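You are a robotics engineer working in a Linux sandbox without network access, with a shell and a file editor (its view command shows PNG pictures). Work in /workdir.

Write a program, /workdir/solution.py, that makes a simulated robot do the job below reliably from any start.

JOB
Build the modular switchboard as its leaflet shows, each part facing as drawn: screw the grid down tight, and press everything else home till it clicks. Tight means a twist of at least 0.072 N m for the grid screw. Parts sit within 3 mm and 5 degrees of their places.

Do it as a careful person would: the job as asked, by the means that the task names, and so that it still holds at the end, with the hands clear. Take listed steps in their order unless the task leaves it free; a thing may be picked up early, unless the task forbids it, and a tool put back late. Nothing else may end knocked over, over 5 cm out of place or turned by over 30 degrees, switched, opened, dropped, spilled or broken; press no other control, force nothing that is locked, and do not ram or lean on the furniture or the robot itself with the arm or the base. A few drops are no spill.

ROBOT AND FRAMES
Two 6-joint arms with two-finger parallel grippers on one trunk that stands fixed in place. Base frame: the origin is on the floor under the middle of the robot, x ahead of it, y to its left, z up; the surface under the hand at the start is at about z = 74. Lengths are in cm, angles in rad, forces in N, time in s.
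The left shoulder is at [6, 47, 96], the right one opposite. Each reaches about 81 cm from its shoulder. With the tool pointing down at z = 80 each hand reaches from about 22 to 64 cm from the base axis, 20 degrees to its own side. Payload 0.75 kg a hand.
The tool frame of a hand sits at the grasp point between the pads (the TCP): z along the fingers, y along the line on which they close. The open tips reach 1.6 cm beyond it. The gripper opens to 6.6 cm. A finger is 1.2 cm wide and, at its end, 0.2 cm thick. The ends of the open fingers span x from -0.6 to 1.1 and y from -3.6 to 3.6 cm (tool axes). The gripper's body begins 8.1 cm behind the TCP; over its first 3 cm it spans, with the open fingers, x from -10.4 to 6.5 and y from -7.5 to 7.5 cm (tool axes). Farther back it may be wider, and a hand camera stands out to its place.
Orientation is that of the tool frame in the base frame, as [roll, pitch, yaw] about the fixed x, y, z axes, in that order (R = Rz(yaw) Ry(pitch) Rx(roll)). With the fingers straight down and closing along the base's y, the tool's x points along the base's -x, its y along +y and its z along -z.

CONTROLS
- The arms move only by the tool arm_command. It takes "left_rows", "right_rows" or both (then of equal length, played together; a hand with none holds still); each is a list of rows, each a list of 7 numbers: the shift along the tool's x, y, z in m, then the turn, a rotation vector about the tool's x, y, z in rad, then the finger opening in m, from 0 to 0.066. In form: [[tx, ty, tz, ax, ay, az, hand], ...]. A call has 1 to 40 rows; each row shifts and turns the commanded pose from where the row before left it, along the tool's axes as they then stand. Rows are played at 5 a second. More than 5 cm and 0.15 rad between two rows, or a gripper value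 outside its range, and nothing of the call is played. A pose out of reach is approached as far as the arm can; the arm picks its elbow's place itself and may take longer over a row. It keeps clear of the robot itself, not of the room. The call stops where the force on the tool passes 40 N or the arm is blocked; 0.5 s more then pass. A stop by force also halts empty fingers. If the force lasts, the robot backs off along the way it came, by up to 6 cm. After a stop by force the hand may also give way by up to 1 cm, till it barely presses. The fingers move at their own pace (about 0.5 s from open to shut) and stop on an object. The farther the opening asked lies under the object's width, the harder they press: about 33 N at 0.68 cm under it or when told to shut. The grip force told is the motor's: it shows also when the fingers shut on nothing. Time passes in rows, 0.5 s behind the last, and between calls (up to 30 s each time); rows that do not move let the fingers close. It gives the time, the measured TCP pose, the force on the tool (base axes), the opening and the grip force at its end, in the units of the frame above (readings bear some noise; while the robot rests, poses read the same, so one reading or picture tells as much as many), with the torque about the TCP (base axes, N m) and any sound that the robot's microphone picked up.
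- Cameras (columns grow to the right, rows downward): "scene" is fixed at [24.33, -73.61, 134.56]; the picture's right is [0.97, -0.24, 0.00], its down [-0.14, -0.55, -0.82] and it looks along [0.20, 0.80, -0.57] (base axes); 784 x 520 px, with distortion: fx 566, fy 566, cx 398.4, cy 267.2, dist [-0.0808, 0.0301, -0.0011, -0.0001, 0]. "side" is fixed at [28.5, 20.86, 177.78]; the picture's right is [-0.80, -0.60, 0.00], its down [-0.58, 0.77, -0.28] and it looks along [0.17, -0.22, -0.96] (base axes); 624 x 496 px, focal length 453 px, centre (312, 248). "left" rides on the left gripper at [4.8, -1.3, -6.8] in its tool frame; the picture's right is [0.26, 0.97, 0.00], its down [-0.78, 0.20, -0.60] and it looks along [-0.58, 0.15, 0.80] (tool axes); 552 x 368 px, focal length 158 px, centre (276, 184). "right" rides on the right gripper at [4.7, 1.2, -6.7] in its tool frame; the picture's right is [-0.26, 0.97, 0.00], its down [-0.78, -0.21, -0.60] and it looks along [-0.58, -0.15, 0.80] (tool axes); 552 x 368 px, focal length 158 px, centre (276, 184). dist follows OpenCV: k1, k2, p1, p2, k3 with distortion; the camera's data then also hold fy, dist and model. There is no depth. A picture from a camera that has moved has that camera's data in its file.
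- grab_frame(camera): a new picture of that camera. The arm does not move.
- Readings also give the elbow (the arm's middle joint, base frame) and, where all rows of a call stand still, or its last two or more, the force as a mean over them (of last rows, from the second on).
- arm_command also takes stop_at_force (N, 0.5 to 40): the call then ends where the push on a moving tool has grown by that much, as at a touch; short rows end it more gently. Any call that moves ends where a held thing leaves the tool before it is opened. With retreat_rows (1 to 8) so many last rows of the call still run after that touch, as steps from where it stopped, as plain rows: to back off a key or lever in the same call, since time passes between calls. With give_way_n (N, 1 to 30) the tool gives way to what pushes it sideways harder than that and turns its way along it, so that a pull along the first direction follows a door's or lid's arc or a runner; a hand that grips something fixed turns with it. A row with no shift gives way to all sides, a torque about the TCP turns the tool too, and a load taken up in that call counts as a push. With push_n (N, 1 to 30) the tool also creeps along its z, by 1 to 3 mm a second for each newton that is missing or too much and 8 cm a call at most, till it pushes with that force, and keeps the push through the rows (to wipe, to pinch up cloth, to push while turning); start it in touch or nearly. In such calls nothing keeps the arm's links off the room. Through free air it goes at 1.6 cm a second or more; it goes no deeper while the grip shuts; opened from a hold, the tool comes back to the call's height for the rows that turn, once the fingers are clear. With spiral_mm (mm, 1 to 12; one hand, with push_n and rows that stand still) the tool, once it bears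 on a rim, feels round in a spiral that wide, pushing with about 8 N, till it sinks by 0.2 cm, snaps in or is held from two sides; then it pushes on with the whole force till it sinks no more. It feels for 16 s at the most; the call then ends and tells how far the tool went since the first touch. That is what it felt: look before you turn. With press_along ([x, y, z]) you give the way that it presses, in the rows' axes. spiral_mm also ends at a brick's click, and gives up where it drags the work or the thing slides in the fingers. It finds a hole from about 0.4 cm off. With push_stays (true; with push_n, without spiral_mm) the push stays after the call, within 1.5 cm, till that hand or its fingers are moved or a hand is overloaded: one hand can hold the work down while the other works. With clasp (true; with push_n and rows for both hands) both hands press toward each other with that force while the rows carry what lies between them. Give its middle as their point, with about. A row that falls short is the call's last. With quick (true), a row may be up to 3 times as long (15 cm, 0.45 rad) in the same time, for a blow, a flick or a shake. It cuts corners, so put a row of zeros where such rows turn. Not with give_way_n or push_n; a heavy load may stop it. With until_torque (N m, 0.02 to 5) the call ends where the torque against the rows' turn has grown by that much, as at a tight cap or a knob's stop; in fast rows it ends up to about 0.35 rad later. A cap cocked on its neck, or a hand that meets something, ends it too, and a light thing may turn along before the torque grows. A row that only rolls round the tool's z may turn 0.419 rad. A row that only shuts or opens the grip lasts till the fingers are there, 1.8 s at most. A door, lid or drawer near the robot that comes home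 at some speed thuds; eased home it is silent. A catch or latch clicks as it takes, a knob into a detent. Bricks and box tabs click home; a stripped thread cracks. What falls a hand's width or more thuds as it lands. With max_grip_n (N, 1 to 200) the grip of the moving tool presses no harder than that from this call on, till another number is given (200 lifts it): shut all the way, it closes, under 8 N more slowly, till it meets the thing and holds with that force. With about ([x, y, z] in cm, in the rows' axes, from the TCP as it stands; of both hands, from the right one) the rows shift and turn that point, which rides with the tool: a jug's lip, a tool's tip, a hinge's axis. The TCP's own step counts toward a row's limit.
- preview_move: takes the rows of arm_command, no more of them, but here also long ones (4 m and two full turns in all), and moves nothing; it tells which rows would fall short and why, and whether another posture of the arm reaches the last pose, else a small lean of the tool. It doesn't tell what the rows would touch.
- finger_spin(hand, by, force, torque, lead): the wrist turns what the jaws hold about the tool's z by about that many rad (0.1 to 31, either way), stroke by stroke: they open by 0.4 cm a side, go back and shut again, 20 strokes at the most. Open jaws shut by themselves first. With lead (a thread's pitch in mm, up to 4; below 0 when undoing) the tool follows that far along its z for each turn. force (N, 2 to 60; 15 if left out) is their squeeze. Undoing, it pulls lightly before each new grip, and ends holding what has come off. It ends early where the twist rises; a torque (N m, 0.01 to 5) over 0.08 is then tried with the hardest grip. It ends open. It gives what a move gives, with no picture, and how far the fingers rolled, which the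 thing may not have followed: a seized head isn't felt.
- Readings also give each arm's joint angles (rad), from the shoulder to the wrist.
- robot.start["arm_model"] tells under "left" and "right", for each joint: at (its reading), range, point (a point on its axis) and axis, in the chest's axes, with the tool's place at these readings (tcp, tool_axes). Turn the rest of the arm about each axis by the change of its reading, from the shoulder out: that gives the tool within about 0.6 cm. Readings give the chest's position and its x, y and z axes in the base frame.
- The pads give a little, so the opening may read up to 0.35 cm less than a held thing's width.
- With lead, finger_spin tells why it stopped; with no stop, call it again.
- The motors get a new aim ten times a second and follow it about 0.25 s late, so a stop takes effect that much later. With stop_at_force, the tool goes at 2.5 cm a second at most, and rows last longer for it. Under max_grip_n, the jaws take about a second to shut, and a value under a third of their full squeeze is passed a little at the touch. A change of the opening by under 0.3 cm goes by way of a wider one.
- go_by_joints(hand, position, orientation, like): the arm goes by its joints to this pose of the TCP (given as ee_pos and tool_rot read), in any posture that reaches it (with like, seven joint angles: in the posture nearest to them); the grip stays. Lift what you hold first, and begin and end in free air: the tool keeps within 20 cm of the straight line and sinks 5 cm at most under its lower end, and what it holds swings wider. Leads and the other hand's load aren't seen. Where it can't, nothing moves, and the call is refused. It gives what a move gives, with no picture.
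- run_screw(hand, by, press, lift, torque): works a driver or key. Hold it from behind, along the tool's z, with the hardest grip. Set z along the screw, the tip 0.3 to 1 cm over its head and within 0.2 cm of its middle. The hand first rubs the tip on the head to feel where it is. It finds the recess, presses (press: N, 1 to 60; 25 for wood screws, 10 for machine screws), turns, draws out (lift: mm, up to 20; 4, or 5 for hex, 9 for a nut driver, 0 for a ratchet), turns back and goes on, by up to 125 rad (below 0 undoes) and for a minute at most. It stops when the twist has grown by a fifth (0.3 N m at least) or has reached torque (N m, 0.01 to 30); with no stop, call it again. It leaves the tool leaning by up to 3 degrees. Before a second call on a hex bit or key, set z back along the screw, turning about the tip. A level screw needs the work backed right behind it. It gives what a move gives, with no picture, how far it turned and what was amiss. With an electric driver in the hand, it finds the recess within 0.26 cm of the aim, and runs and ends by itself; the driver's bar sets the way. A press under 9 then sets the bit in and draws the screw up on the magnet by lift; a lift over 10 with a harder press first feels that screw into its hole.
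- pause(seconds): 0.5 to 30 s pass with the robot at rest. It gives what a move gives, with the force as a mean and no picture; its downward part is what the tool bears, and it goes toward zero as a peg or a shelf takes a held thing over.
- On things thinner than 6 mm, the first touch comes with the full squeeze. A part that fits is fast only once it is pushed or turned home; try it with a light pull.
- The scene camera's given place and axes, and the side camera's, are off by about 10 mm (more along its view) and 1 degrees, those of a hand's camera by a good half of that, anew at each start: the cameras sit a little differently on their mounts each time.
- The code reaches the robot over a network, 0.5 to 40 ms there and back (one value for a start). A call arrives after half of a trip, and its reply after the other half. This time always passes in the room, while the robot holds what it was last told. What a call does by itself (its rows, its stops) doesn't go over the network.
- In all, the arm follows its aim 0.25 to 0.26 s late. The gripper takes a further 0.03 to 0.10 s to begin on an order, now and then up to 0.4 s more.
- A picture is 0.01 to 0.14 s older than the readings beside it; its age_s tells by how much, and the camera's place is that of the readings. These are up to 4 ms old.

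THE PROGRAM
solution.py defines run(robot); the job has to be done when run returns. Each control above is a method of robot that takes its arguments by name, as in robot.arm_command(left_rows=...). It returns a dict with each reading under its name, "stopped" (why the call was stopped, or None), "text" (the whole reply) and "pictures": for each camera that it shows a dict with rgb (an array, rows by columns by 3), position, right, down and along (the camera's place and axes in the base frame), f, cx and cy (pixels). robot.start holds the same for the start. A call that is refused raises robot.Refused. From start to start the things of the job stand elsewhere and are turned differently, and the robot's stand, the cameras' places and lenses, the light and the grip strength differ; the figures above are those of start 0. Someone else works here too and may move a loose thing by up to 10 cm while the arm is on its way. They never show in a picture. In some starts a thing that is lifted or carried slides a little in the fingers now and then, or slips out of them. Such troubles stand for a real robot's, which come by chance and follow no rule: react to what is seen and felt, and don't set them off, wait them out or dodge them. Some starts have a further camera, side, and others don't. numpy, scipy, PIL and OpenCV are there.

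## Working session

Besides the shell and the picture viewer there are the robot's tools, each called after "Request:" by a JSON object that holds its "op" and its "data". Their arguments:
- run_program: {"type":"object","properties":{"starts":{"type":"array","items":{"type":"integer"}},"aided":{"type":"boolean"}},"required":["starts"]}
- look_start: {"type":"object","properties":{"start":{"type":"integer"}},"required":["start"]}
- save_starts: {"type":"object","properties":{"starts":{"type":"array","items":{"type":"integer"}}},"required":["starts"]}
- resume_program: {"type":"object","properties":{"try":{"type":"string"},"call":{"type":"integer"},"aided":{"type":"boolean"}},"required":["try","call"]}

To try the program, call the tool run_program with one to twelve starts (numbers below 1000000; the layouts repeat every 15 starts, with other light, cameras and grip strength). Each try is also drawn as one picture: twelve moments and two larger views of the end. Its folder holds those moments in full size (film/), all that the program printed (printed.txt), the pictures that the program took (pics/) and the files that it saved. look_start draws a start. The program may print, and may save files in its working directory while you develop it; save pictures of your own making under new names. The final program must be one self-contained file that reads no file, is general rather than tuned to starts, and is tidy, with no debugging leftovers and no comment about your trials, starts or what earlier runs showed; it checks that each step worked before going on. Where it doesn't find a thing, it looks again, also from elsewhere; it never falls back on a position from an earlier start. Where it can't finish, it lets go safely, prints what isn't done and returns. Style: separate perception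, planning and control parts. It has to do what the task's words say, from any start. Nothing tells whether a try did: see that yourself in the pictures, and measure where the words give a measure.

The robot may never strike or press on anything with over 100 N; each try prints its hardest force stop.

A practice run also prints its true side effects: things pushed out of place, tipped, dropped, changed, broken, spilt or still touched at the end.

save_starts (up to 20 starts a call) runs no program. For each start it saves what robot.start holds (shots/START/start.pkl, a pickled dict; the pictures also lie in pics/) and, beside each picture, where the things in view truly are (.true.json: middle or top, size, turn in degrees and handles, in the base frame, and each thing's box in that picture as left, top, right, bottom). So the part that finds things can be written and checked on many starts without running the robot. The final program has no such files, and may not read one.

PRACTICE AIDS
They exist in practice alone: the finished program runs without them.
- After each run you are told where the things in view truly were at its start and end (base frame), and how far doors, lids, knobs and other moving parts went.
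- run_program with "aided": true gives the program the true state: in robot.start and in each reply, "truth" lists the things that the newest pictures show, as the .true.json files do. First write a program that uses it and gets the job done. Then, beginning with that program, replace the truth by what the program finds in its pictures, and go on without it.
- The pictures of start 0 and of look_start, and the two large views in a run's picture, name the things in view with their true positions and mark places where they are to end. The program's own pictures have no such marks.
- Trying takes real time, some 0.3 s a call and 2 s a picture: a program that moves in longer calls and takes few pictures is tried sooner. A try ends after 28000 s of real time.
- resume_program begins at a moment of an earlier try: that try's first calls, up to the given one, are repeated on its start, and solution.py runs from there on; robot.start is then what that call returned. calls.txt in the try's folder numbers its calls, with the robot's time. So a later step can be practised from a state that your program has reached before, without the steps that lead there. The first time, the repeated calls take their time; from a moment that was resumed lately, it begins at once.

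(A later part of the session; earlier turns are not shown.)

```bash
cd /workdir && cat src/f_job.py
```

```text
class Workplace:
    """Knows the things on the bench, and moves the hand cameras to find them."""

    LOW_AREAS = [((MAT_X[0], MAT_Y[0]), (MAT_X[1], MAT_Y[1]), 0), ((TABLE_FRONT, -42), (MAT_X[0], 42), TABLE_Z),
                 ((15, -33), (16.5, -28), HOLDER_FLOOR)]
    RACK_AREAS = [((MAT_X[0], 14), (MAT_X[1], MAT_Y[1]), RACK_TOP)]

    def __init__(self, robot):
        self.sounds = []
        self.arms = [Arm(robot, side, self.sounds) for side in ("left", "right")]
        self.arm = None  # the one that is over the bench
        self.box, self.bench = Thing(BOX), Thing(BENCH)
        self.loose, self.built = [], []

    def parts(self, without=None):
        return [part for part in (*self.loose, *self.built) if part is not without]

    def things(self, without=None):
        stand = Thing(STAND, (self.arm or self.arms[0]).calibration.base)
        return [self.box, self.bench, Thing(FITTINGS), Thing(ROOM), stand, *self.parts(without)]

    def travel(self, goal):
        self.arm.travel(goal, [*self.things(), Thing(CLUTTER)])

    def use(self, arm):
        """Makes this arm the working one; the other goes out of its way."""
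        if self.arm not in (None, arm):
            self.travel(self.arm.rest)
        self.arm = arm
        return arm

    def look(self, learn=False):
        """A picture whose camera is placed by the box and the bench, as far as it shows them."""
        picture, calibration = self.arm.picture(), self.arm.calibration
        doubt = calibration.doubt(picture.joints)
        blur = picture.focal * np.sqrt(np.trace(doubt[:3, :3]) / picture.eye[2] ** 2 + np.trace(doubt[3:, 3:]))
        reaches = [reach for reach in (14, 9, 6, 4) if reach < 3 * blur] + [3, 2]
        fit = locate_camera([(picture, [self.box, self.bench])], doubt, reaches, self.parts())
        say('look', self.arm.side, blur, fit.found, fit.sought, dd(difference(fit.pose, picture.camera)))  #dbg
        if fit.found > 40 and fit.share > 0.6:
            picture.camera = fit.pose
            if learn:
                calibration.learn_view(picture.joints, fit.pose, fit.information)
        return picture

    def calibrate(self, arm):
        """Learns how the camera sits on the hand, where the box stands, and how the joints' readings err."""
        calibration, outward = self.use(arm).calibration, np.sign(arm.linkage.shoulder[1])
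        for y, pitch in ((38, 0.9), (30, 1.0), (44, 0.8)):
            arm.go(calibration.base @ shift(35, outward * y, 112) @ turn(-pitch * Y) @ FINGERS_DOWN)
            pictures = []
            for opening in (0.8, 3.5, WIDEST):
                arm.grip(opening, 4)
                pictures.append(arm.picture())
            fit = find_mount(pictures)
            say('mount', fit.found, fit.sought, dd(difference(fit.pose, calibration.given_mount)))  #dbg
            if fit.share > 0.8:
                break
        else:
            raise Failure("the camera does not show its fingers")
        calibration.learn_mount(fit.pose, fit.information)
        for x, y in ((38, 6), (35, -4), (40, 16), (33, 6)):
            arm.go(within_reach(arm, calibration.base @ shift(x, y, 99) @ turn(-outward * 0.3 * X) @ FINGERS_DOWN))
            picture = arm.picture()
            fit = find_box(picture)
            say('box', fit.found, fit.sought)  #dbg
            if fit.found > 120 and fit.share > 0.8:
                break
        else:
            raise Failure("the wall box is not to be seen")
        calibration.learn_view(picture.joints, fit.pose, fit.information)
        for x, y, distance, step in ((0, 0, 24, 0.7), (0, 0, 22, 0.9), (0, 0, 20, 1.2), (0, 0, 18, 1.5), (0, 0, 17, 2),
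                                     (-4, 10, 20, 2), (0, 0, 16, 2), (-5, 18, 20, 2), (0, 0, 16, 2), (0, 0, 16, 2)):
            tools = viewpoints(arm, [x, outward * y, BOX_TOP], distance, [*self.things(), Thing(CLUTTER)])[::3]
            joints = calibration.joints(tools)
            near = length(joints - arm.q) < step
            if near.any():
                self.travel(tools[near][np.argmax([np.linalg.det(calibration.doubt(q)) for q in joints[near]])])
                yield self.look(learn=True)

    def view(self, target, distance, learn=False, sight=None):
        """Takes a picture of the target, if either arm can: from above, or along the line of sight either way."""
        for arm in sorted(self.arms, key=lambda arm: arm is not self.arm):
            tools = viewpoints(arm, target, distance, [*self.things(), Thing(CLUTTER)])
            if len(tools):
                rays = unit(target - (tools @ arm.calibration.mount)[:, :3, 3])
                askew = length(tools[:, :2, 2]) if sight is None else 2 * abs(abs(rays @ sight) - 0.75)
                self.use(arm)
                self.travel(tools[np.argmin(length(arm.calibration.joints(tools) - arm.q) + 4 * askew)])
                return [self.look(learn)]
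        return []

    def survey(self, kinds):
        """Calibrates both arms and finds the parts."""
        for arm in self.arms:
            arm.go(shift(z=4) @ arm.tool)
            arm.go(arm.rest)
        pictures = []
        for arm, ys in zip(self.arms, ((8, 21, 33), (-3, -15, -25, -35))):
            pictures += list(self.calibrate(arm))[3:]
            for row, y in enumerate(ys):
                for x in ((-10, 2, 14) if y < -10 else (-8, 12))[::(-1) ** row]:
                    pictures += self.view([x, y, 2], 19, learn=True)
        self.discover(pictures, kinds)

    def discover(self, pictures, kinds, around=None, fallen=False):
        """Adds the parts of these kinds that the pictures show, anywhere or within 14 cm of a point."""
        for big in (True, False):
            areas = self.LOW_AREAS[:1] + self.RACK_AREAS if big else self.LOW_AREAS
            if fallen:
                tops = {round(apply(t.pose, t.shape.high)[2], 1) for t in self.parts() if t.shape.radius > 8}
                areas = areas + [((-12, -12), (20, 40), z) for z in tops]
                areas += [((-BOX_X, -BOX_Y), (BOX_X, BOX_Y), z) for z in (FLOOR, LEDGE_TOP, BOX_TOP, MODULE_FOOT + CAP_TOP)]
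            if around is not None:
                areas = [(np.maximum(low, around[:2] - 14), np.minimum(high, around[:2] + 14), z) for low, high, z in areas]
            areas = [area for area in areas if np.less(area[0], area[1]).all()]
            for tipped in (False, True)[:1 + (fallen and not big)]:
                wanted = [kind for kind in kinds if (kind.shape.radius > 8) == big]
                for part in find_parts(pictures, wanted, areas, [self.box, *self.parts()], tipped):
                    say('found', part.kind.name, pp(part.pose), part.mark, part.evidence)  #dbg
                    self.loose.append(part)
                    kinds = list(kinds)
                    kinds.remove(part.kind)

    def search(self, kind, missing, near):
        """Looks over the bench, first near the given point, till a part of this kind is found."""
        for distance, offset in ((17, 0), (14, 4), (21, -3)):
            targets = lattice(np.array([-10, 2, 13]) + offset / 2, np.arange(-36, 37, 9) + offset, [2])
            targets[:, 2] += 3 * (abs(targets[:, :2]) < [BOX_X, BOX_Y]).all(1)
            pictures = []
            for count, target in enumerate(sorted(targets, key=lambda target: length(target[:2] - near[:2]))):
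                self.arm.opening = WIDEST
                pictures += self.view(target, distance)
                if count and pictures:
                    self.discover(pictures, missing(), target, fallen=True)
                if any(part.kind is kind for part in self.loose):
                    return
        raise Failure(f"the {kind.name} is nowhere to be seen")

    def confirm(self, part, picture):
        """Updates a loose part from a close picture; forgets it if it is not there any more."""
        others = [self.box, *self.parts(part)]
        mark, seen = examine([picture], part.kind, part.pose, others)
        say('confirm', part.kind.name, mark, *([dd(difference(seen.pose, part.pose)), seen.evidence] if seen else []))  #dbg
        if mark < SURE:
            self.loose.remove(part)
            raise Failure(f"the {part.kind.name} is not where it was")
        if part.kind.rocker:
            seen.evidence += part.evidence * np.sign(seen.pose[:3, 0] @ part.pose[:3, 0])
            seen.pose = seen.pose @ turn(np.pi * (seen.evidence < 0) * Z)
        part.pose, part.evidence = seen.pose, abs(seen.evidence)

    def sight_box(self, without=None):
        """A picture placed by the box and what is built into it, and the work frame as the arm has to take it."""
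        picture, load = self.arm.picture(), self.arm.load
        expected, others = picture.camera, list(self.loose)
        if load:
            self.check_hold(picture)
        about_box = lever(picture.eye)
        doubt = self.arm.calibration.doubt(picture.joints) + about_box @ spread(0.15, 0.15, 0, 0, 0, 0.01) @ about_box.T
        things = [self.box, *(part for part in self.built if part is not without)]
        for reaches in ((7, 5, 3), (2, 2)):
            held = [Thing(load.shape, picture.tool @ load.pose)] if load else []
            fit = locate_camera([(picture, things)], doubt, reaches, others + held + [without] * (without is not None))
            picture.camera = fit.pose
        self.fit = fit  #dbg
        if fit.found < 40 or fit.share < 0.5:
            raise Failure("the box does not show clearly")
        return picture, expected @ inverse(picture.camera)

    def check_hold(self, picture):
        """Updates how the working hand holds its load."""
        load = self.arm.load
        fit = locate_held(picture, load)
        self.hold = fit, difference(fit.pose, load.pose)  #dbg
        if self.arm.width < 0.25 or fit.share < 0.45:
            say('hold', self.arm.width, fit.found, fit.sought)  #dbg
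            raise Failure(f"the {load.kind.name} does not sit in the fingers")
        load.pose = fit.pose


class Builder(Workplace):
    """Takes the parts, puts them into their seats and makes them fast."""

    def __init__(self, robot):
        super().__init__(robot)
        self.seats = leaflet()
        self.last_seen = np.array([0.0, -25.0])  # where to begin looking for a missing part

    @property
    def grid(self):
        return next((part for part in self.built if part.kind is GRID), None)

    def place_of(self, seat):
        """The seat's pose; all that comes after the grid follows the grid's play in the box."""
        if self.grid is None or seat.kind is GRID:
            return seat.pose
        return shift(*self.grid.pose[:2, 3]) @ turn(yaw_of(self.grid.pose) * Z) @ seat.pose

    def missing(self):
        kinds = [seat.kind for seat in self.seats if seat.part is None]
        for part in self.loose:
            kinds.remove(part.kind)
        return kinds

    def sight_seat(self, seat):
        """The seat's pose as the working arm has to take it."""
        picture, frame = self.sight_box(seat.part)
        if seat.kind is SCREW:
            self.grid.pose = locate([picture], self.grid, spread(0.1, 0.1, *[1e-3] * 3, 0.01), (3, 2), [self.box]).pose
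        return frame @ self.place_of(seat)

    def lift(self, height):
        self.arm.go(within_reach(self.arm, shift(z=height) @ self.arm.tool), 0.25)

    def take(self, part, carry):
        """Comes down over the part, looking at it on the way, and closes the fingers on it."""
        arm, planned = self.use(carry.arm), part.pose
        self.last_seen = planned[:2, 3]
        arm.opening = min(carry.width + 2 * FINGER_GAP, WIDEST)
        self.travel(within_reach(arm, shift(z=max(2.4, 5 - apply(planned @ carry.take, PAD)[2])) @ planned @ carry.take))
        arm.opening = min(carry.width + FINGER_GAP, WIDEST)
        for rise in (1.6, 0):
            self.confirm(part, arm.picture())
            if part.kind.symmetry == ROUND:
                part.pose = part.pose @ turn(yaw_of(inverse(part.pose) @ planned) * Z)
            change = difference(part.pose, planned)
            if length(change[:3]) > 1 or length(change[3:]) > 0.3:
                raise Failure(f"the {part.kind.name} lies otherwise than it seemed")
            goal = within_reach(arm, shift(z=rise) @ part.pose @ carry.take)
            arm.go(goal, 0.2)
            arm.settle(goal)
        say('at', dd(difference(arm.tool, goal)), arm.force)  #dbg
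        arm.grip(0, 5, max_grip_n=200)
        if not carry.width - 0.5 < arm.width < carry.width + 0.25:
            say('width', arm.width)  #dbg
            arm.grip(carry.width + FINGER_GAP)
            raise Failure(f"the fingers missed the {part.kind.name}")
        self.loose.remove(part)
        slip = apply(inverse(arm.tool) @ goal, PAD) - PAD
        arm.load, part.pose = part, shift(slip[0], 0, slip[2]) @ carry.held
        self.lift(1.6)
        self.check_hold(arm.picture())
        say('held', self.hold[0].found, self.hold[0].sought, dd(self.hold[1]), 'w', arm.width)  #dbg

    def let_go(self, pose):
        """Opens the fingers round the load, which then has this pose, and draws them off upwards."""
        arm, part = self.arm, self.arm.load
        arm.grip(arm.width + FINGER_GAP, 4)
        arm.load, part.pose = None, pose
        self.lift(2.5)
        return part

    def set_down(self, place):
        """Stands the load on the mat."""
        arm = self.arm
        self.travel(within_reach(arm, shift(z=1) @ place @ inverse(arm.load.pose)))
        self.check_hold(arm.picture())
        for rise in (0.3, -0.1):
            arm.go(shift(z=rise) @ place @ inverse(arm.load.pose), 0.1)
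            arm.settle(shift(z=rise) @ place @ inverse(arm.load.pose), learn=rise > 0)
        say('set down', dd(difference(arm.tool @ arm.load.pose, place)), arm.force)  #dbg
        self.loose.append(self.let_go(place))

    def align(self, seat, twist, rise, tolerance, tries):
        """Brings the load over its seat by sight. Gives the seat's pose as the arm has to take it."""
        arm, radius = self.arm, length(seat.kind.shape.high[:2])
        for left in reversed(range(tries)):
            target = self.sight_seat(seat) @ twist
            if seat.kind.symmetry == ROUND:
                arm.load.pose = arm.load.pose @ turn(yaw_of(inverse(arm.tool @ arm.load.pose) @ target) * Z)
            goal = shift(z=rise) @ target

            def miss():
                step = difference(arm.tool @ arm.load.pose, goal)
                return max(abs(step[:2]).max() + 0.7 * radius * abs(step[5]), abs(step[2]) / 4, length(step[3:5]) * 2)

            say('align', rise, miss(), dd(difference(arm.tool @ arm.load.pose, goal)), 'box', self.fit.found, self.fit.sought, pp(target), 'hold', self.hold[0].found, self.hold[0].sought, dd(self.hold[1]))  #dbg
            if miss() < tolerance:
                break
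            tool = goal @ inverse(arm.load.pose)
            if np.isinf(strain(arm, tool)):
                raise Failure(f"the {seat.kind.name} has turned in the fingers")
            for _ in range(4):
                arm.settle(tool)
                if miss() < 0.8 * tolerance:
                    break
        return target

    def lower(self, target, rise, pace):
        """Lowers the load to this height over the target. Gives the height that it has got to."""
        arm = self.arm
        arm.go(shift(z=rise) @ target @ inverse(arm.load.pose), pace)
        say('lower', rise, dd(difference(arm.tool @ arm.load.pose, target)), arm.force)  #dbg
        return self.height_over(target)

    def height_over(self, target):
        return (self.arm.tool @ self.arm.load.pose)[2, 3] - target[2, 3]

    def insert(self, seat, goal):
        """Sets the load into its seat, feeling for the way in where it comes down on the rim."""
        arm, twist = self.arm, turn(yaw_of(inverse(self.place_of(seat)) @ goal) * Z)
        is_module = seat.pose[2, 3] == MODULE_FOOT
        clear = seat.entry + (2.0 if is_module else 1.0)
        self.travel(within_reach(arm, shift(z=clear) @ self.place_of(seat) @ twist @ inverse(arm.load.pose)))
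        self.align(seat, twist, clear, 0.15, 3)
        inside = seat.entry - min(0.35, 0.6 * (seat.entry - seat.release))
        for _ in range(3):
            target = self.align(seat, twist, seat.entry + 0.3, 0.05, 4)
            if self.lower(target, max(seat.entry - 0.7, seat.release - 0.1), 0.06) > inside:
                arm.push(5, 3, spiral_mm=3)
                say('spiral', dd(difference(arm.tool @ arm.load.pose, target)), arm.force)  #dbg
                target = shift(*difference(arm.tool @ arm.load.pose, target)[:2]) @ target
            if self.height_over(target) < inside:
                break
            self.lift(0.5)
        else:
            raise Failure(f"the {seat.kind.name} does not go into its seat")
        if is_module:
            target = shift(y=-0.08) @ target  # keeps its cap off the neighbour's
        self.lower(target, seat.release - 0.05, 0.1)
        if seat.force and seat.kind is not COVER and "snap" not in self.sounds:
            arm.push(seat.force, 6)
            say('push', dd(difference(arm.tool @ arm.load.pose, target)), arm.force)  #dbg
        seat.part = self.let_go(self.place_of(seat) @ shift(z=seat.release * (seat.kind is SCREW)) @ twist)
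        self.built.append(seat.part)

    def bring(self, seat):
        """Fetches a part for the seat; it changes hands or grasps on the mat where one grasp cannot do it."""
        for _ in range(5):
            if not any(part.kind is seat.kind for part in self.loose):
                self.search(seat.kind, self.missing, self.last_seen)
            parts = [part for part in self.loose if part.kind is seat.kind]
            part, carry = plan_carry(self.arms, parts, shift(z=seat.release) @ self.place_of(seat), self.things())
            say('PLAN', seat.kind.name, pp(part.pose), carry.arm.side, carry.cost, carry.final or pp(carry.goal), 'tool', pp(part.pose @ carry.take @ FINGERS_DOWN), pp(carry.goal @ inverse(carry.held) @ FINGERS_DOWN))  #dbg
            self.take(part, carry)
            if carry.final:
                self.sounds.clear()
                return self.insert(seat, carry.goal)
            self.set_down(carry.goal)
        raise Failure(f"the {seat.kind.name} cannot be brought to its seat")

    def offset_of(self, seat):
        """How far the part is seen to be off its seat. One that is not in it at all counts as loose again."""
        picture, _ = self.sight_box(seat.part)
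        part, others = seat.part, [self.box, *self.parts(seat.part)]
        home = shift(z=seat.pose[2, 3] - part.pose[2, 3]) @ part.pose
        fits = [locate([picture], Thing(part.shape, shift(z=rise) @ home), spread(0.08, 0.08, 0.3, 0.02, 0.02, 0.02),
                       (5, 3, 2), others) for rise in np.arange(0, seat.entry + 0.2, 0.45)]
        fit = max(fits, key=lambda fit: fit.share + 0.1 * (fit is fits[0]))
        say('offset', [(f.found, f.sought) for f in fits], dd(difference(fit.pose, home)))  #dbg
        if fit.share < 0.4:
            self.unseat(seat, None)
        if seat.kind is GRID and fit.pose[2, 3] < home[2, 3] + 0.2:
            part.pose = shift(*fit.pose[:2, 3], home[2, 3]) @ turn(yaw_of(fit.pose) * Z)
        return fit.pose, difference(fit.pose, home)

    def unseat(self, seat, pose):
        part, seat.part = seat.part, None
        self.built.remove(part)
        self.last_seen = seat.pose[:2, 3]
        if pose is not None:
            part.pose = pose
            self.loose.append(part)
        raise Failure(f"the {seat.kind.name} does not sit in its place")

    def press(self, part, force, along=0.0):
        """Presses on the middle of a part with both fingertips."""
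        carry = plan_direct(self.arms, part.kind, shift(y=along, z=1) @ part.pose, [shift(y=along, z=1) @ part.pose],
                            self.things(part))
        if np.isinf(carry.cost):
            raise Failure(f"no hand can press on the {part.kind.name}")
        arm, tool = self.use(carry.arm), part.pose @ inverse(carry.held)
        arm.opening = 0.55 * carry.width
        tips = apply(tool, finger_corners(arm.opening)[:, 0].reshape(-1, 3))
        touch = tips[tips[:, 2] < tips[:, 2].min() + 0.1].mean(0)
        top = apply(part.pose, part.kind.patches[0][2] * Z) + along * Y
        tool = shift(*top - touch) @ tool
        self.travel(within_reach(arm, shift(z=2) @ tool))
        tool = self.sight_box(part)[1] @ tool
        arm.go(shift(z=0.9) @ tool, 0.2)
        arm.settle(shift(z=0.9) @ tool)
        arm.go(shift(z=0.1) @ tool, 0.1)
        arm.push(force, 10)
        say('press', force, dd(difference(arm.tool, tool)), arm.force)  #dbg
        self.lift(2.5)

    def snap_home(self, seat):
        for factor in (1, 1.7, 2.5):
            if "snap" in self.sounds:
                break
            pose, offset = self.offset_of(seat)
            if offset[2] > seat.entry - 0.15 or factor > 1 and offset[2] > 0.6:
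                self.unseat(seat, pose)
            self.press(seat.part, factor * seat.force)
        pose, offset = self.offset_of(seat)
        if "snap" not in self.sounds and length(offset[:3]) > 0.25:
            self.unseat(seat, pose)

    def tighten(self, seat):
        """Turns the screw down with the fingers, stroke by stroke, till it resists with more than the twist asked."""
        place = self.place_of(seat)
        arm, start = plan_turning(self.arms, [*place[:2, 3], GRID_TOP + 0.05])
        start = inverse(place) @ start @ shift(-0.1)
        self.use(arm).opening = 1.7
        self.travel(within_reach(arm, shift(z=1.5) @ place @ start))
        arm.settle(shift(z=1.3) @ self.sight_seat(seat) @ start)
        resisted = 0
        for _ in range(20):
            goal = self.sight_seat(seat) @ start
            for _ in range(3):
                arm.settle(goal, learn=False)
                if length(difference(arm.tool, goal)[:3]) < 0.1:
                    break
            d = difference(arm.tool, goal)  #dbg
            arm.grip(0, 3)
            if not 0.55 < arm.width < 1.1:
                arm.grip(1.7)
                self.lift(2.5)
                self.offset_of(seat)
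                raise Failure("the fingers missed the screw")
            before = arm.q[5]
            arm.roll(1.2 if resisted else STROKE, 0, 0.1 if resisted else 0.4, until_torque=TWIST_STOP)
            turned, stopped = abs(arm.q[5] - before), arm.stopped
            say('stroke', d[:3], turned, bool(stopped), 'w', arm.width, arm.force, arm.reply[arm.side + '_ft_torque'])  #dbg
            resisted = resisted + 1 if stopped else 0
            arm.roll(-turned, 1.6)
            if resisted == 3:
                break
        self.lift(2.0)
        if resisted < 3 or self.offset_of(seat)[1][2] > 0.22:
            raise Failure("the screw does not pull the grid down")
        seat.part.pose = self.place_of(seat)

    def fasten(self, seat):
        if seat.kind is SCREW:
            self.offset_of(seat)
            self.tighten(seat)
        elif seat.force:
            self.snap_home(seat)
        else:
            pose, offset = self.offset_of(seat)
            if offset[2] > 0.2:
                self.unseat(seat, pose)

    def recover(self):
        """Frees the working hand after a step has failed."""
        arm = self.arm
        if arm.load and arm.width < 0.25:
            arm.load, self.last_seen = None, arm.tool[:2, 3]
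        if arm.load:
            self.set_down(plan_set_down(arm, self.things()))

    def install(self, seat):
        for left in reversed(range(8)):
            try:
                self.recover()
                if seat.part is None:
                    self.bring(seat)
                self.fasten(seat)
                seat.done = True
                return
            except Failure as failure:
                say('FAILURE', failure)  #dbg
                if not left:
                    raise

    def build(self):
        if not self.built and not self.loose:  #dbg
            self.survey(self.missing())  #dbg
        self.survey(self.missing())  #final
        for seat in self.seats:
            if seat.done: continue  #dbg
            checkpoint(self, seat)  #dbg
            self.install(seat)
        self.use(None)


TWIST_STOP = 0.11


def run(robot):
    builder = Builder(robot)
    builder = restored(robot) or builder  #dbg
    try:
        builder.build()
    except Failure as failure:
        print(f"Stopped because {failure}. Not done: " + ", ".join(s.kind.name for s in builder.seats if not s.done))
```

```bash
cd /workdir && cat src/c_perception.py
```

```text
# ======================================================================================
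# Perception
# ======================================================================================


class Picture:
    """One picture of a hand camera, with the arm's state and the camera's pose in the work frame."""

    def __init__(self, shot, joints, opening, mount, camera):
        self.rgb = cv2.GaussianBlur(np.asarray(shot["rgb"], np.float32), (0, 0), 0.7)
        self.focal = shot["f"]
        self.middle = np.array([shot["cx"], shot["cy"]]) - 0.5
        self.size = np.array(self.rgb.shape[1::-1])
        self.joints, self.opening, self.mount, self.camera = joints, opening, mount, camera
        fingers = np.zeros(self.rgb.shape[:2], np.uint8)
        for corners in self.project(apply(self.tool, finger_corners(opening))):
            for piece in np.concatenate([corners[:-1], corners[1:]], 1):
                cv2.fillConvexPoly(fingers, cv2.convexHull(np.round(piece).astype(np.int32)), 1)
        self.fingers = cv2.dilate(fingers, np.ones((9, 9), np.uint8)) > 0

    @property
    def eye(self):
        return self.camera[:3, 3]

    @property
    def tool(self):
        return self.camera @ inverse(self.mount)

    def project(self, points):
        local = (points - self.eye) @ self.camera[:3, :3]
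        return local[..., :2] / np.maximum(local[..., 2:], 0.02) * self.focal + self.middle

    def shows(self, points):
        """Whether the points lie in the picture, and off the fingers or between them."""
        pixels, tool = self.project(points), self.tool
        inside = np.clip(pixels, 4, self.size - 5)
        between = (abs((points - tool[:3, 3]) @ tool[:3, :3]) < [4, self.opening / 2 + 0.25, 3]).all(-1)
        return (inside == pixels).all(-1) & (between | ~self.fingers[inside[..., 1].astype(int), inside[..., 0].astype(int)])

    def colours(self, pixels):
        flat = pixels.reshape(-1, 2).astype(np.float32)
        padded = np.resize(flat, (len(flat) // 1024 + 1, 1024, 2))
        values = cv2.remap(self.rgb, padded, None, cv2.INTER_LINEAR, borderMode=cv2.BORDER_REPLICATE)
        return values.reshape(-1, 3)[:len(flat)].reshape(pixels.shape[:-1] + (3,))

    def tones(self, points):
        """Logarithms of the colours at the points: lightness, red over blue, green over both."""
        return np.log(self.colours(self.project(points)) + 8) @ np.array([[1 / 3] * 3, [1, 0, -1], [-0.5, 1, -0.5]]).T

    def mat_tone(self):
        points = lattice(np.arange(MAT_X[0] + 0.7, MAT_X[1]), np.arange(MAT_Y[0] + 0.5, MAT_Y[1]), [0])
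        points = points[self.shows(points)]
        points = points[~self.blocked(points, [Thing(BOX)], 0.3)]
        tones = self.tones(points[np.argsort(length(points - self.eye))])
        tones = tones[tones[:, 1] < -0.15][:300]
        return np.median(tones, 0) if len(tones) > 10 else np.array([4.4, -0.35, 0.01])

    def blocked(self, points, things, margin=-0.03):
        hidden = np.zeros(len(points), bool)
        rays = unit(points - self.eye)
        for thing in things:
            near = ~hidden & (length(np.cross(rays, thing.pose[:3, 3] - self.eye)) < thing.shape.radius + 0.5)
            if near.any():
                hidden[near] = thing.hides(self.eye, points[near], margin)
        return hidden


@dataclass
class Fit:
    pose: np.ndarray
    information: np.ndarray
    sought: int
    found: int

    @property
    def share(self):
        return self.found / max(self.sought, 1)


def edge_points(picture, thing, others, spacing=6.0):
    """Points along the edges of the thing that the picture should show, and the edges' normals in it."""
    edges = apply(thing.pose, thing.shape.outline(apply(inverse(thing.pose), picture.eye)))
    along = edges[:, 1] - edges[:, 0]
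    sight = edges.mean(1) - picture.eye
    counts = np.minimum(length(np.cross(along, sight)) / length(sight) ** 2 * picture.focal / spacing + 0.85, 60)
    index = np.repeat(np.arange(len(edges)), counts.astype(int))
    fractions = (np.arange(len(index)) - np.searchsorted(index, index) + 0.8) / (counts.astype(int)[index] + 0.6)
    points = edges[index, 0] + fractions[:, None] * along[index]
    pixels = picture.project(points)
    tangents = unit(picture.project(points + 1e-3 * along[index]) - pixels)
    keep = picture.shows(points) & (length(points - picture.eye) < 55)
    keep[keep] = ~picture.blocked(points[keep], [thing, *others])
    return points[keep], tangents[keep, ::-1] * [-1, 1]


def nearest_edges(picture, pixels, normals, reach):
    """Where the colour changes most within reach of the pixels, along the normals, and by how much."""
    steps = np.arange(-reach - 1.5, reach + 1.6, 0.5)
    sideways = np.array([-2, -0.7, 0.7, 2])[:, None, None, None] * (normals[:, ::-1] * [-1, 1])[:, None]
    profile = picture.colours(pixels[:, None] + steps[:, None] * normals[:, None] + sideways).mean(0)
    change = length(profile[:, 2:] - profile[:, :-2])
    before, at, after, steps = change[:, :-2], change[:, 1:-1], change[:, 2:], steps[2:-2]
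    score = ((at >= before) & (at > after)) * np.sqrt(at) * np.exp(-0.5 * (steps / (0.6 * reach)) ** 2)
    best = np.arange(len(pixels)), score.argmax(1)
    bend = np.minimum(before[best] - 2 * at[best] + after[best], -1e-6)
    offsets = steps[best[1]] + np.clip(0.25 * (before[best] - after[best]) / bend, -0.5, 0.5)
    return pixels + offsets[:, None] * normals, at[best] * (score[best] > 0)


def fit_edges(sights, pose, covariance, reaches, others=()):
    """Moves a pose, within its covariance, till the edges of the things that ride on it match the pictures.

    Each sight is a picture with these things, placed relative to the pose; the others may hide them.
    """
    guess, stiffness = pose, np.linalg.inv(covariance)
    for reach in reaches:
        local, planes, depths, strengths = [], [], [], []
        for picture, things in sights:
            placed = [Thing(thing.shape, pose @ thing.pose) for thing in things]
            for thing in placed:
                points, normals = edge_points(picture, thing, [t for t in (*placed, *others) if t is not thing])
                pixels, strength = nearest_edges(picture, picture.project(points), normals, reach)
                view = inverse(picture.camera)[:3]
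                planes.append(np.c_[normals * picture.focal, ((picture.middle - pixels) * normals).sum(1)] @ view)
                depths.append(np.tile(view[2], (len(points), 1)))
                local.append(apply(inverse(pose), points))
                strengths.append(strength)
        local, planes, depths, strengths = map(np.concatenate, (local, planes, depths, strengths))
        for scale in np.maximum(reach * 0.5 ** np.arange(5), 0.2 * reach + 0.2):
            points = apply(pose, local)
            depth = np.maximum((points * depths[:, :3]).sum(1) + depths[:, 3], 0.1)
            misses = ((points * planes[:, :3]).sum(1) + planes[:, 3]) / depth
            slopes = np.c_[planes[:, :3], np.cross(points - pose[:3, 3], planes[:, :3])] / depth[:, None]
            weights = np.minimum(strengths / 8, 1) ** 2 / (1 + (misses / scale) ** 2) ** 2 / max(1, scale) ** 2
            information = slopes.T @ (slopes * weights[:, None])
            pull = slopes.T @ (weights * misses) + stiffness @ difference(pose, guess)
            pose = nudged(pose, -np.linalg.solve(information + stiffness, pull))
    return Fit(pose, information, len(misses), int(((abs(misses) < 1) & (strengths > 3)).sum()))


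class Calibration:
    """Where one arm's tool and camera truly are, learnt from pictures of its fingers and of the bench."""

    OFFSETS, SAG, ORIGIN, MOUNT = slice(0, 6), slice(6, 12), slice(12, 15), slice(15, 21)
    PRIOR = np.array([0.04, 0.02, 0.02, 0.05, 0.05, 0.05] + [0.01] * 6 + [30, 30, 0.5] + [0.7] * 3 + [0.012] * 3)
    SCATTER = spread(0.05, 0.05, 0.05, 0.003, 0.003, 0.003)

    def __init__(self, linkage, given_mount):
        self.linkage, self.given_mount = linkage, given_mount
        self.guess = np.zeros(len(self.PRIOR))
        self.guess[self.ORIGIN] = 45, 0, MAT_HEIGHT
        self.values, self.covariance = self.guess.copy(), spread(*self.PRIOR)
        self.stiffness = np.linalg.inv(self.covariance)
        self.views = []

    @property
    def mount(self):
        return nudged(self.given_mount, self.values[self.MOUNT])

    @property
    def base(self):
        """The robot's base frame in the work frame."""
        return shift(*-self.values[self.ORIGIN])

    def error(self, q):
        return self.values[self.OFFSETS] + self.values[self.SAG] * self.linkage.weight_levers(q)

    def tool(self, q):
        return self.base @ self.linkage.pose(q + self.error(q))

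    def joints(self, tools):
        """What the motors read when the tool is at these poses of the work frame."""
        true = self.linkage.joints(inverse(self.base) @ tools)
        return true - self.error(true - self.error(true))

    def camera(self, q):
        """The camera's pose, and its step for a unit change of each calibration value."""
        tool, motion = self.linkage.motion(q + self.error(q))
        camera = tool @ self.mount
        motion = lever(camera[:3, 3] - tool[:3, 3]) @ motion
        return self.base @ camera, np.hstack([motion, motion * self.linkage.weight_levers(q), -np.eye(6, 3),
                                              np.kron(np.eye(2), tool[:3, :3])])

    def learn_mount(self, mount, information):
        known = np.linalg.inv(np.linalg.inv(information + np.eye(6)) + spread(*[0.015] * 3, *[0.002] * 3))
        block_of = self.MOUNT, self.MOUNT
        self.stiffness[block_of] = np.diag(self.PRIOR[self.MOUNT] ** -2) + known
        self.values[self.MOUNT] = self.guess[self.MOUNT] = difference(mount, self.given_mount)
        self.covariance = np.linalg.inv(self.stiffness)

    def learn_view(self, q, camera, information):
        self.views.append((q, camera, np.linalg.inv(np.linalg.inv(information + 1e-3 * np.eye(6)) + self.SCATTER)))
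        if len(self.views) > 60:
            del self.views[20]
        for _ in range(4 if len(self.views) < 12 else 1):
            stiffness, pull = self.stiffness.copy(), self.stiffness @ (self.guess - self.values)
            for joints, seen, weight in self.views:
                expected, slopes = self.camera(joints)
                miss = difference(seen, expected)
                if len(self.views) > 8:
                    weight = weight / np.sqrt(1 + miss @ weight @ miss / 12)
                stiffness += slopes.T @ weight @ slopes
                pull += slopes.T @ weight @ miss
            self.covariance = np.linalg.inv(stiffness)
            self.values = self.values + self.covariance @ pull

    def doubt(self, q):
        """The covariance of the camera's pose."""
        slopes = self.camera(q)[1]
        return slopes @ self.covariance @ slopes.T + 2 * self.SCATTER


def locate(pictures, thing, covariance, reaches, others=()):
    """Fits the pose of one thing to the pictures."""
    return fit_edges([(picture, [Thing(thing.shape)]) for picture in pictures], thing.pose, covariance, reaches, others)


def locate_camera(sights, covariance, reaches, others=()):
    """Fits the pose of the camera, the same in all the sights, to things whose places are known."""
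    camera = sights[0][0].camera
    riding = [(picture, [Thing(t.shape, inverse(camera) @ t.pose) for t in things]) for picture, things in sights]
    fit = fit_edges(riding, camera, covariance, reaches, others)
    return replace(fit, pose=camera @ inverse(fit.pose) @ camera)


def find_mount(pictures):
    """The camera's pose in the tool frame, from pictures of the dark fingers before a light wall."""
    given = pictures[0].mount
    offsets = lattice(*[np.linspace(-1.8, 1.8, 25)] * 3)
    contrast, sights = 0, []
    for picture in pictures:
        picture.camera = given
        picture.fingers[:] = False
        fingers = Thing(Shape(finger_edges(picture.opening, picture.eye)))
        points, normals = edge_points(picture, fingers, [], 12)
        cores = np.c_[0.3 + 0 * points[:, 0], np.sign(points[:, 1]) * (picture.opening / 2 + 0.55), 0 * points[:, 0]]
        normals *= np.sign(((picture.project(points) - picture.project(cores)) * normals).sum(1))[:, None]
        pixels = picture.project(points - offsets[:, None])
        for distance in (-5, -2, 2, 5):
            light = np.minimum(picture.colours(pixels + distance * normals).mean(-1), 130)
            contrast = contrast + np.sign(distance) * light.sum(1)
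        sights.append((picture, [fingers]))
    for picture in pictures:
        picture.camera = shift(*offsets[np.argmax(contrast)]) @ given
    return locate_camera(sights, spread(*Calibration.PRIOR[Calibration.MOUNT]), (8, 4, 2))


def find_box(picture):
    """The camera's pose in the work frame, from a picture whose camera is roughly placed over the mat."""
    cell = 0.5
    axis = np.arange(-50, 50, cell)
    points = lattice(axis, axis, [BOX_TOP - 1]).reshape(len(axis), len(axis), 3)
    rgb = picture.colours(picture.project(points)) + 10
    wood = np.clip((rgb[..., 0] - rgb[..., 2]) / (rgb[..., 0] + rgb[..., 2]) - 0.1, -0.25, 0.25) * picture.shows(points)
    near = np.arange(-18, 18.1, cell)
    candidates = []
    for yaw in np.arange(-16, 17, 4) * DEG:
        gap = (abs(apply(turn(-yaw * Z), lattice(near, near, [0]))[:, :2]) - [BOX_X, BOX_Y]).max(1)
        pattern = ((gap < 0.3) * 1.0 - 1.3 * ((gap > 0.3) & (gap < 4))).reshape(len(near), len(near))
        match = cv2.filter2D(wood, -1, pattern, borderType=cv2.BORDER_CONSTANT)
        x, y, _ = points.reshape(-1, 3)[match.argmax()]
        candidates.append((match.max(), turn(-yaw * Z) @ shift(-x, -y) @ picture.camera))
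    fits = []
    for _, camera in sorted(candidates, key=lambda candidate: -candidate[0])[:4]:
        about_box = lever(camera[:3, 3] - BOX_TOP * Z)
        covariance = about_box @ spread(2, 2, 2, 0.07, 0.07, 0.07) @ about_box.T
        for scale in (0.95, 1.0, 1.05):
            picture.camera = shift(*camera[:3, 3] * (scale - 1)) @ camera
            picture.camera = locate_camera([(picture, [Thing(BOX)])], covariance, (8, 5, 3)).pose
            fits.append(locate_camera([(picture, [Thing(BOX), Thing(BENCH)])], covariance, (6, 3, 2)))
    return max(fits, key=lambda fit: fit.found)


def colour_miss(pictures, part, others):
    """How badly the colours of the part's patches match the pictures, from 0 to 1."""
    spots = np.array(part.kind.patches)
    points, normals = apply(part.pose, spots[:, :3]), spots[:, 3:6] @ part.pose[:3, :3].T
    upright = 1 - np.maximum(normals[:, 2:], 0)
    expected, tolerance = spots[:, 6:9] - upright * [0.9, 0, 0], spots[:, 9:] + upright * [0.3, 0.1, 0.02]
    misses, weights = np.zeros(len(spots)), np.zeros(len(spots))
    for picture in pictures:
        sight = picture.eye - points
        weight = picture.shows(points) * np.maximum((unit(sight) * normals).sum(1) - 0.3, 0) * (20 / length(sight)) ** 3
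        weight *= ~picture.blocked(points + 0.05 * normals, [part, *others])
        errors = picture.tones(points) - picture.mat_tone - expected
        hand_shadow = np.interp(length(sight).mean(), [9, 18], [0.9, 0.1])
        errors[:, 0] -= np.clip(weight @ errors[:, 0] / (weight.sum() + 1e-9), -hand_shadow, 0.1)
        squares = ((errors / tolerance) ** 2).sum(1)
        misses, weights = misses + weight * squares / (squares + 4), weights + weight
    counts = np.minimum(weights, 0.5 * weights.max()) * (1 - 0.7 * upright[:, 0])
    return float(counts @ (misses / (weights + 1e-9)) / counts.sum()) if counts.any() else 1.0


def rocker_evidence(pictures, part, others):
    """The log odds that a rocker's raised end, whose walls lie in shade, is where its pose has it."""
    evidence = 0.0
    for picture in pictures:
        side = np.sign(apply(inverse(part.pose), picture.eye)[1])
        xs = np.r_[np.linspace(1.0, 1.75, 6), -np.linspace(1.0, 1.75, 6)]
        wall, top = (apply(part.pose, lattice(xs, [side * y], [z])) for y, z in ((0.9, 3.65), (0.45, 3.77)))
        foot, head, along = picture.project(apply(part.pose, [(1.4, 0, 3.5), (1.4, 0, 3.8), (0, 0, 3.5)]))
        width = abs(np.linalg.det([head - foot, unit(along - foot)]))
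        if width > 0.7 and picture.shows(wall).all() and not picture.blocked(wall, others, 0.1).any():
            shade = (picture.tones(top) - picture.tones(wall))[:, 0] @ np.sign(xs) / 6
            evidence += np.clip(50 * (width - 0.4) * shade, -12, 12)
    return evidence


CELL = 0.125
SURE = 0.7  # the mark from which on a part counts as seen


def edge_field(pictures, low, high, height, things):
    """How edges run on a level plane where the pictures agree: complex numbers at twice their normals' angle."""
    rows, columns = np.ceil(np.subtract(high, low) / CELL / 4).astype(int)
    coarse = lattice(low[0] + CELL * (4 * np.arange(rows) + 1.5), low[1] + CELL * (4 * np.arange(columns) + 1.5), [height])
    plane = np.array([[0, CELL, low[0]], [CELL, 0, low[1]], [0, 0, height], [0, 0, 1]])
    size = 4 * columns, 4 * rows
    total, weights = np.zeros(size[::-1], np.complex64), 0.02
    for picture in pictures:
        distance = length(coarse - picture.eye)
        weight = picture.shows(coarse) * (distance < 36) * (picture.eye[2] - height) / distance * (15 / distance) ** 2
        weight[weight > 0] *= ~picture.blocked(coarse[weight > 0], things)
        if weight.max() > 0:
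            lens = np.array([[picture.focal, 0, picture.middle[0]], [0, picture.focal, picture.middle[1]], Z])
            flat = cv2.warpPerspective(picture.rgb, lens @ inverse(picture.camera)[:3] @ plane, size,
                                       flags=cv2.WARP_INVERSE_MAP | cv2.INTER_LINEAR, borderMode=cv2.BORDER_REPLICATE)
            slopes = cv2.Scharr(flat, -1, 0, 1, scale=1 / 32) + 1j * cv2.Scharr(flat, -1, 1, 0, scale=1 / 32)
            squares = np.einsum("ijk,ijk->ij", slopes, slopes)
            weight = cv2.resize(np.maximum(weight, 0).reshape(rows, columns).astype(np.float32), size)
            total += squares * (weight / (abs(squares) + 60))
            weights += weight
    return total / weights


def top_outline(shape, pose):
    """The main edges of a shape as seen from above: their height, and points and directions as complex numbers."""
    eye = apply(inverse(pose), 6 * shape.radius * Z)
    points, ways = [], []
    for start, end in shape.outline(eye):
        way = pose[:3, :3] @ (end - start)
        count = int(length(way[:2]) / 0.05)
        points += [start + (i + 0.5) / count * (end - start) for i in range(count)]
        ways += [unit(way[:2])] * count
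    shown = ~shape.hides(eye, np.array(points))
    points, ways = apply(pose, points)[shown], np.array(ways)[shown]
    height = np.percentile(points[:, 2], 55, method="nearest")
    level = abs(points[:, 2] - height) < 0.3
    return round(height, 2), points[level, :2] @ [1, 1j], ways[level] @ [1, 1j]


def outline_matches(field, points, ways, sector, count):
    """The places (from the field's corner) and the yaws within the sector at which an outline lies best."""
    radius = abs(points).max()
    stride = 4 if radius > 8 else 1
    cell = stride * CELL
    field = field.reshape(len(field) // stride, stride, -1, stride).mean((1, 3))
    half = int(radius / cell) + 3
    yaws = np.linspace(0, sector, int(sector * radius / (2.5 * cell)) + 1, endpoint=False)
    best, best_yaw = np.full(field.shape, -1.0, np.float32), np.zeros(field.shape)
    for yaw in yaws:
        spots, pattern = points * np.exp(1j * yaw) / cell, np.zeros((2 * half + 1,) * 2, np.complex64)
        np.add.at(pattern, tuple(np.round([spots.real, spots.imag]).astype(int) + half), -ways ** 2 * np.exp(2j * yaw))
        match = sum(cv2.filter2D(np.ascontiguousarray(of(field)), -1, np.ascontiguousarray(of(pattern)),
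                                 borderType=cv2.BORDER_CONSTANT) for of in (np.real, np.imag)) / len(points)
        best, best_yaw = np.maximum(best, match), np.where(match > best, yaw, best_yaw)
    peaks = np.argwhere((best == cv2.dilate(best, np.ones((13, 13)))) & (best > 0.2 / stride ** 0.5))
    peaks = peaks[np.argsort(-best[tuple(peaks.T)])[:count]]
    return [(peak * cell + (cell - CELL) / 2, best_yaw[tuple(peak)]) for peak in peaks]


def resting_poses(kind, tipped):
    """The ways in which a part lies on a level plane, with the turn after which each looks the same from above."""
    if not tipped:
        return [(shift(), 2 * np.pi / kind.outlines)]
    poses = []
    for rotation, repeats in ((np.pi * X, kind.outlines), (np.pi / 2 * X, 1), (np.pi / 2 * Y, 1))[:2 + (kind.outlines == 2)]:
        corners = apply(turn(rotation), kind.shape.edges.reshape(-1, 3))
        middle = (corners.min(0) + corners.max(0)) / 2
        poses.append((shift(-middle[0], -middle[1], -corners[:, 2].min()) @ turn(rotation), 2 * np.pi / repeats))
    return poses


def nearest_pictures(pictures, thing, count):
    points = apply(thing.pose, thing.shape.surface())
    worth = np.array([p.shows(points).mean() / length(p.eye - points.mean(0)) ** 2 for p in pictures])
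    return [pictures[i] for i in np.argsort(-worth)[:count] if worth[i] > max(0.25 * worth.max(), 3e-4)]


def examine(pictures, kind, pose, others):
    """Fits a part of this kind near the pose and turns it the right way round. Gives it with a mark of 1 at best."""
    pictures = nearest_pictures(pictures, Thing(kind.shape, pose), 6)
    turns = kind.turns(kind.outlines)[:kind.outlines // kind.symmetry]
    if min(colour_miss(pictures, Part(kind, pose @ t), others) for t in turns) > 0.66:
        return 0.0, None
    tilt = 0.01 if tilt_of(pose) < 0.05 else 0.1
    scale = pictures[0].focal / length(pictures[0].eye - pose[:3, 3])
    reaches = [reach for reach in (9, 6, 4) if reach < scale * (0.3 + 0.04 * kind.shape.radius)] + [3, 2]
    covariance = spread(0.3, 0.3, 0.03 + 2 * tilt, tilt, tilt, 0.1)
    pose = locate(pictures, Thing(kind.shape, pose), covariance, reaches, others).pose
    unhidden = sum(len(edge_points(picture, Thing(kind.shape, pose), [])[0]) for picture in pictures)
    marked = []
    for t in turns:
        fit = locate(pictures, Thing(kind.shape, pose @ t), covariance / 4, [2], others)
        part = Part(kind, fit.pose)
        part.evidence = rocker_evidence(pictures, part, others) if kind.rocker else 0.0
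        marked.append((fit.found / max(fit.sought + 3, 0.75 * unhidden) + 0.25 - colour_miss(pictures, part, others), part))
    return max(marked, key=lambda entry: (entry[1].evidence, entry[0]))


def overlap(part, others):
    core = apply(part.pose, (part.shape.surface() + part.shape.surface().mean(0)) / 2)
    return any(other.distance(core).min() < 0 or part.distance(apply(other.pose, other.shape.centres)).min() < 0
               for other in others)


def find_parts(pictures, kinds, areas, things, tipped=False):
    """Finds parts of these kinds, each at most as often as it is listed, that rest on the areas (low, high, z)."""
    found, fields = [], {}
    for _, group in itertools.groupby(sorted(kinds, key=lambda k: -k.shape.radius), lambda k: k.shape.radius > 2.5):
        wanted, marked, known = list(group), [], [*things, *found]
        for kind, area in itertools.product(dict.fromkeys(wanted), range(len(areas))):
            low, high, z = np.subtract(areas[area][0], 4), np.add(areas[area][1], 4), areas[area][2]
            for rest, sector in resting_poses(kind, tipped):
                height, points, ways = top_outline(kind.shape, rest)
                if (area, height) not in fields:
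                    fields[area, height] = edge_field(pictures, low, high, z + height, known)
                count = int(np.clip(np.prod(high - low) / 60, 4, 14))
                for place, yaw in outline_matches(fields[area, height], points, ways, sector, count):
                    pose = shift(*low + place, z) @ turn(yaw * Z) @ rest
                    if (place > 3).all() and (place < high - low - 3).all():
                        marked.append(examine(pictures, kind, pose, known))
        for mark, part in sorted(marked, key=lambda entry: -entry[0]):
            if mark > 0.4: part.mark = mark; part.all = marked  #dbg
            if mark > SURE and part.kind in wanted and not overlap(part, [t for t in (*things, *found) if isinstance(t, Part)]):
                wanted.remove(part.kind)
                found.append(part)
    return found


def locate_held(picture, part):
    """Fits the pose, in the tool's frame, of the part between the fingers, which may have slid or swung there."""
    tool = picture.tool
    axes = np.kron(np.eye(2), tool[:3, :3]) @ lever(part.pose[:3, 3] - PAD)
    covariance = axes @ spread(0.2, 0.04, 0.2, 0.02, 0.07, 0.02) @ axes.T
    swing = min(0.2, 1.0 / part.shape.radius)
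    best = None
    for x, z, pitch in sorted(lattice([0, -0.5, 0.5], [0, 0.4], np.arange(-2, 3)), key=length):
        start = tool @ shift(*PAD + [x, 0, z]) @ turn(pitch * swing * Y) @ shift(*-PAD) @ part.pose
        fit = locate([picture], Thing(part.shape, start), covariance, (7, 4, 3, 2))
        if best is None or fit.share > best.share + 0.06 and fit.found > 0.9 * best.found:
            best = fit
        if best.share > 0.85:
            break
    return replace(best, pose=inverse(tool) @ best.pose)
```

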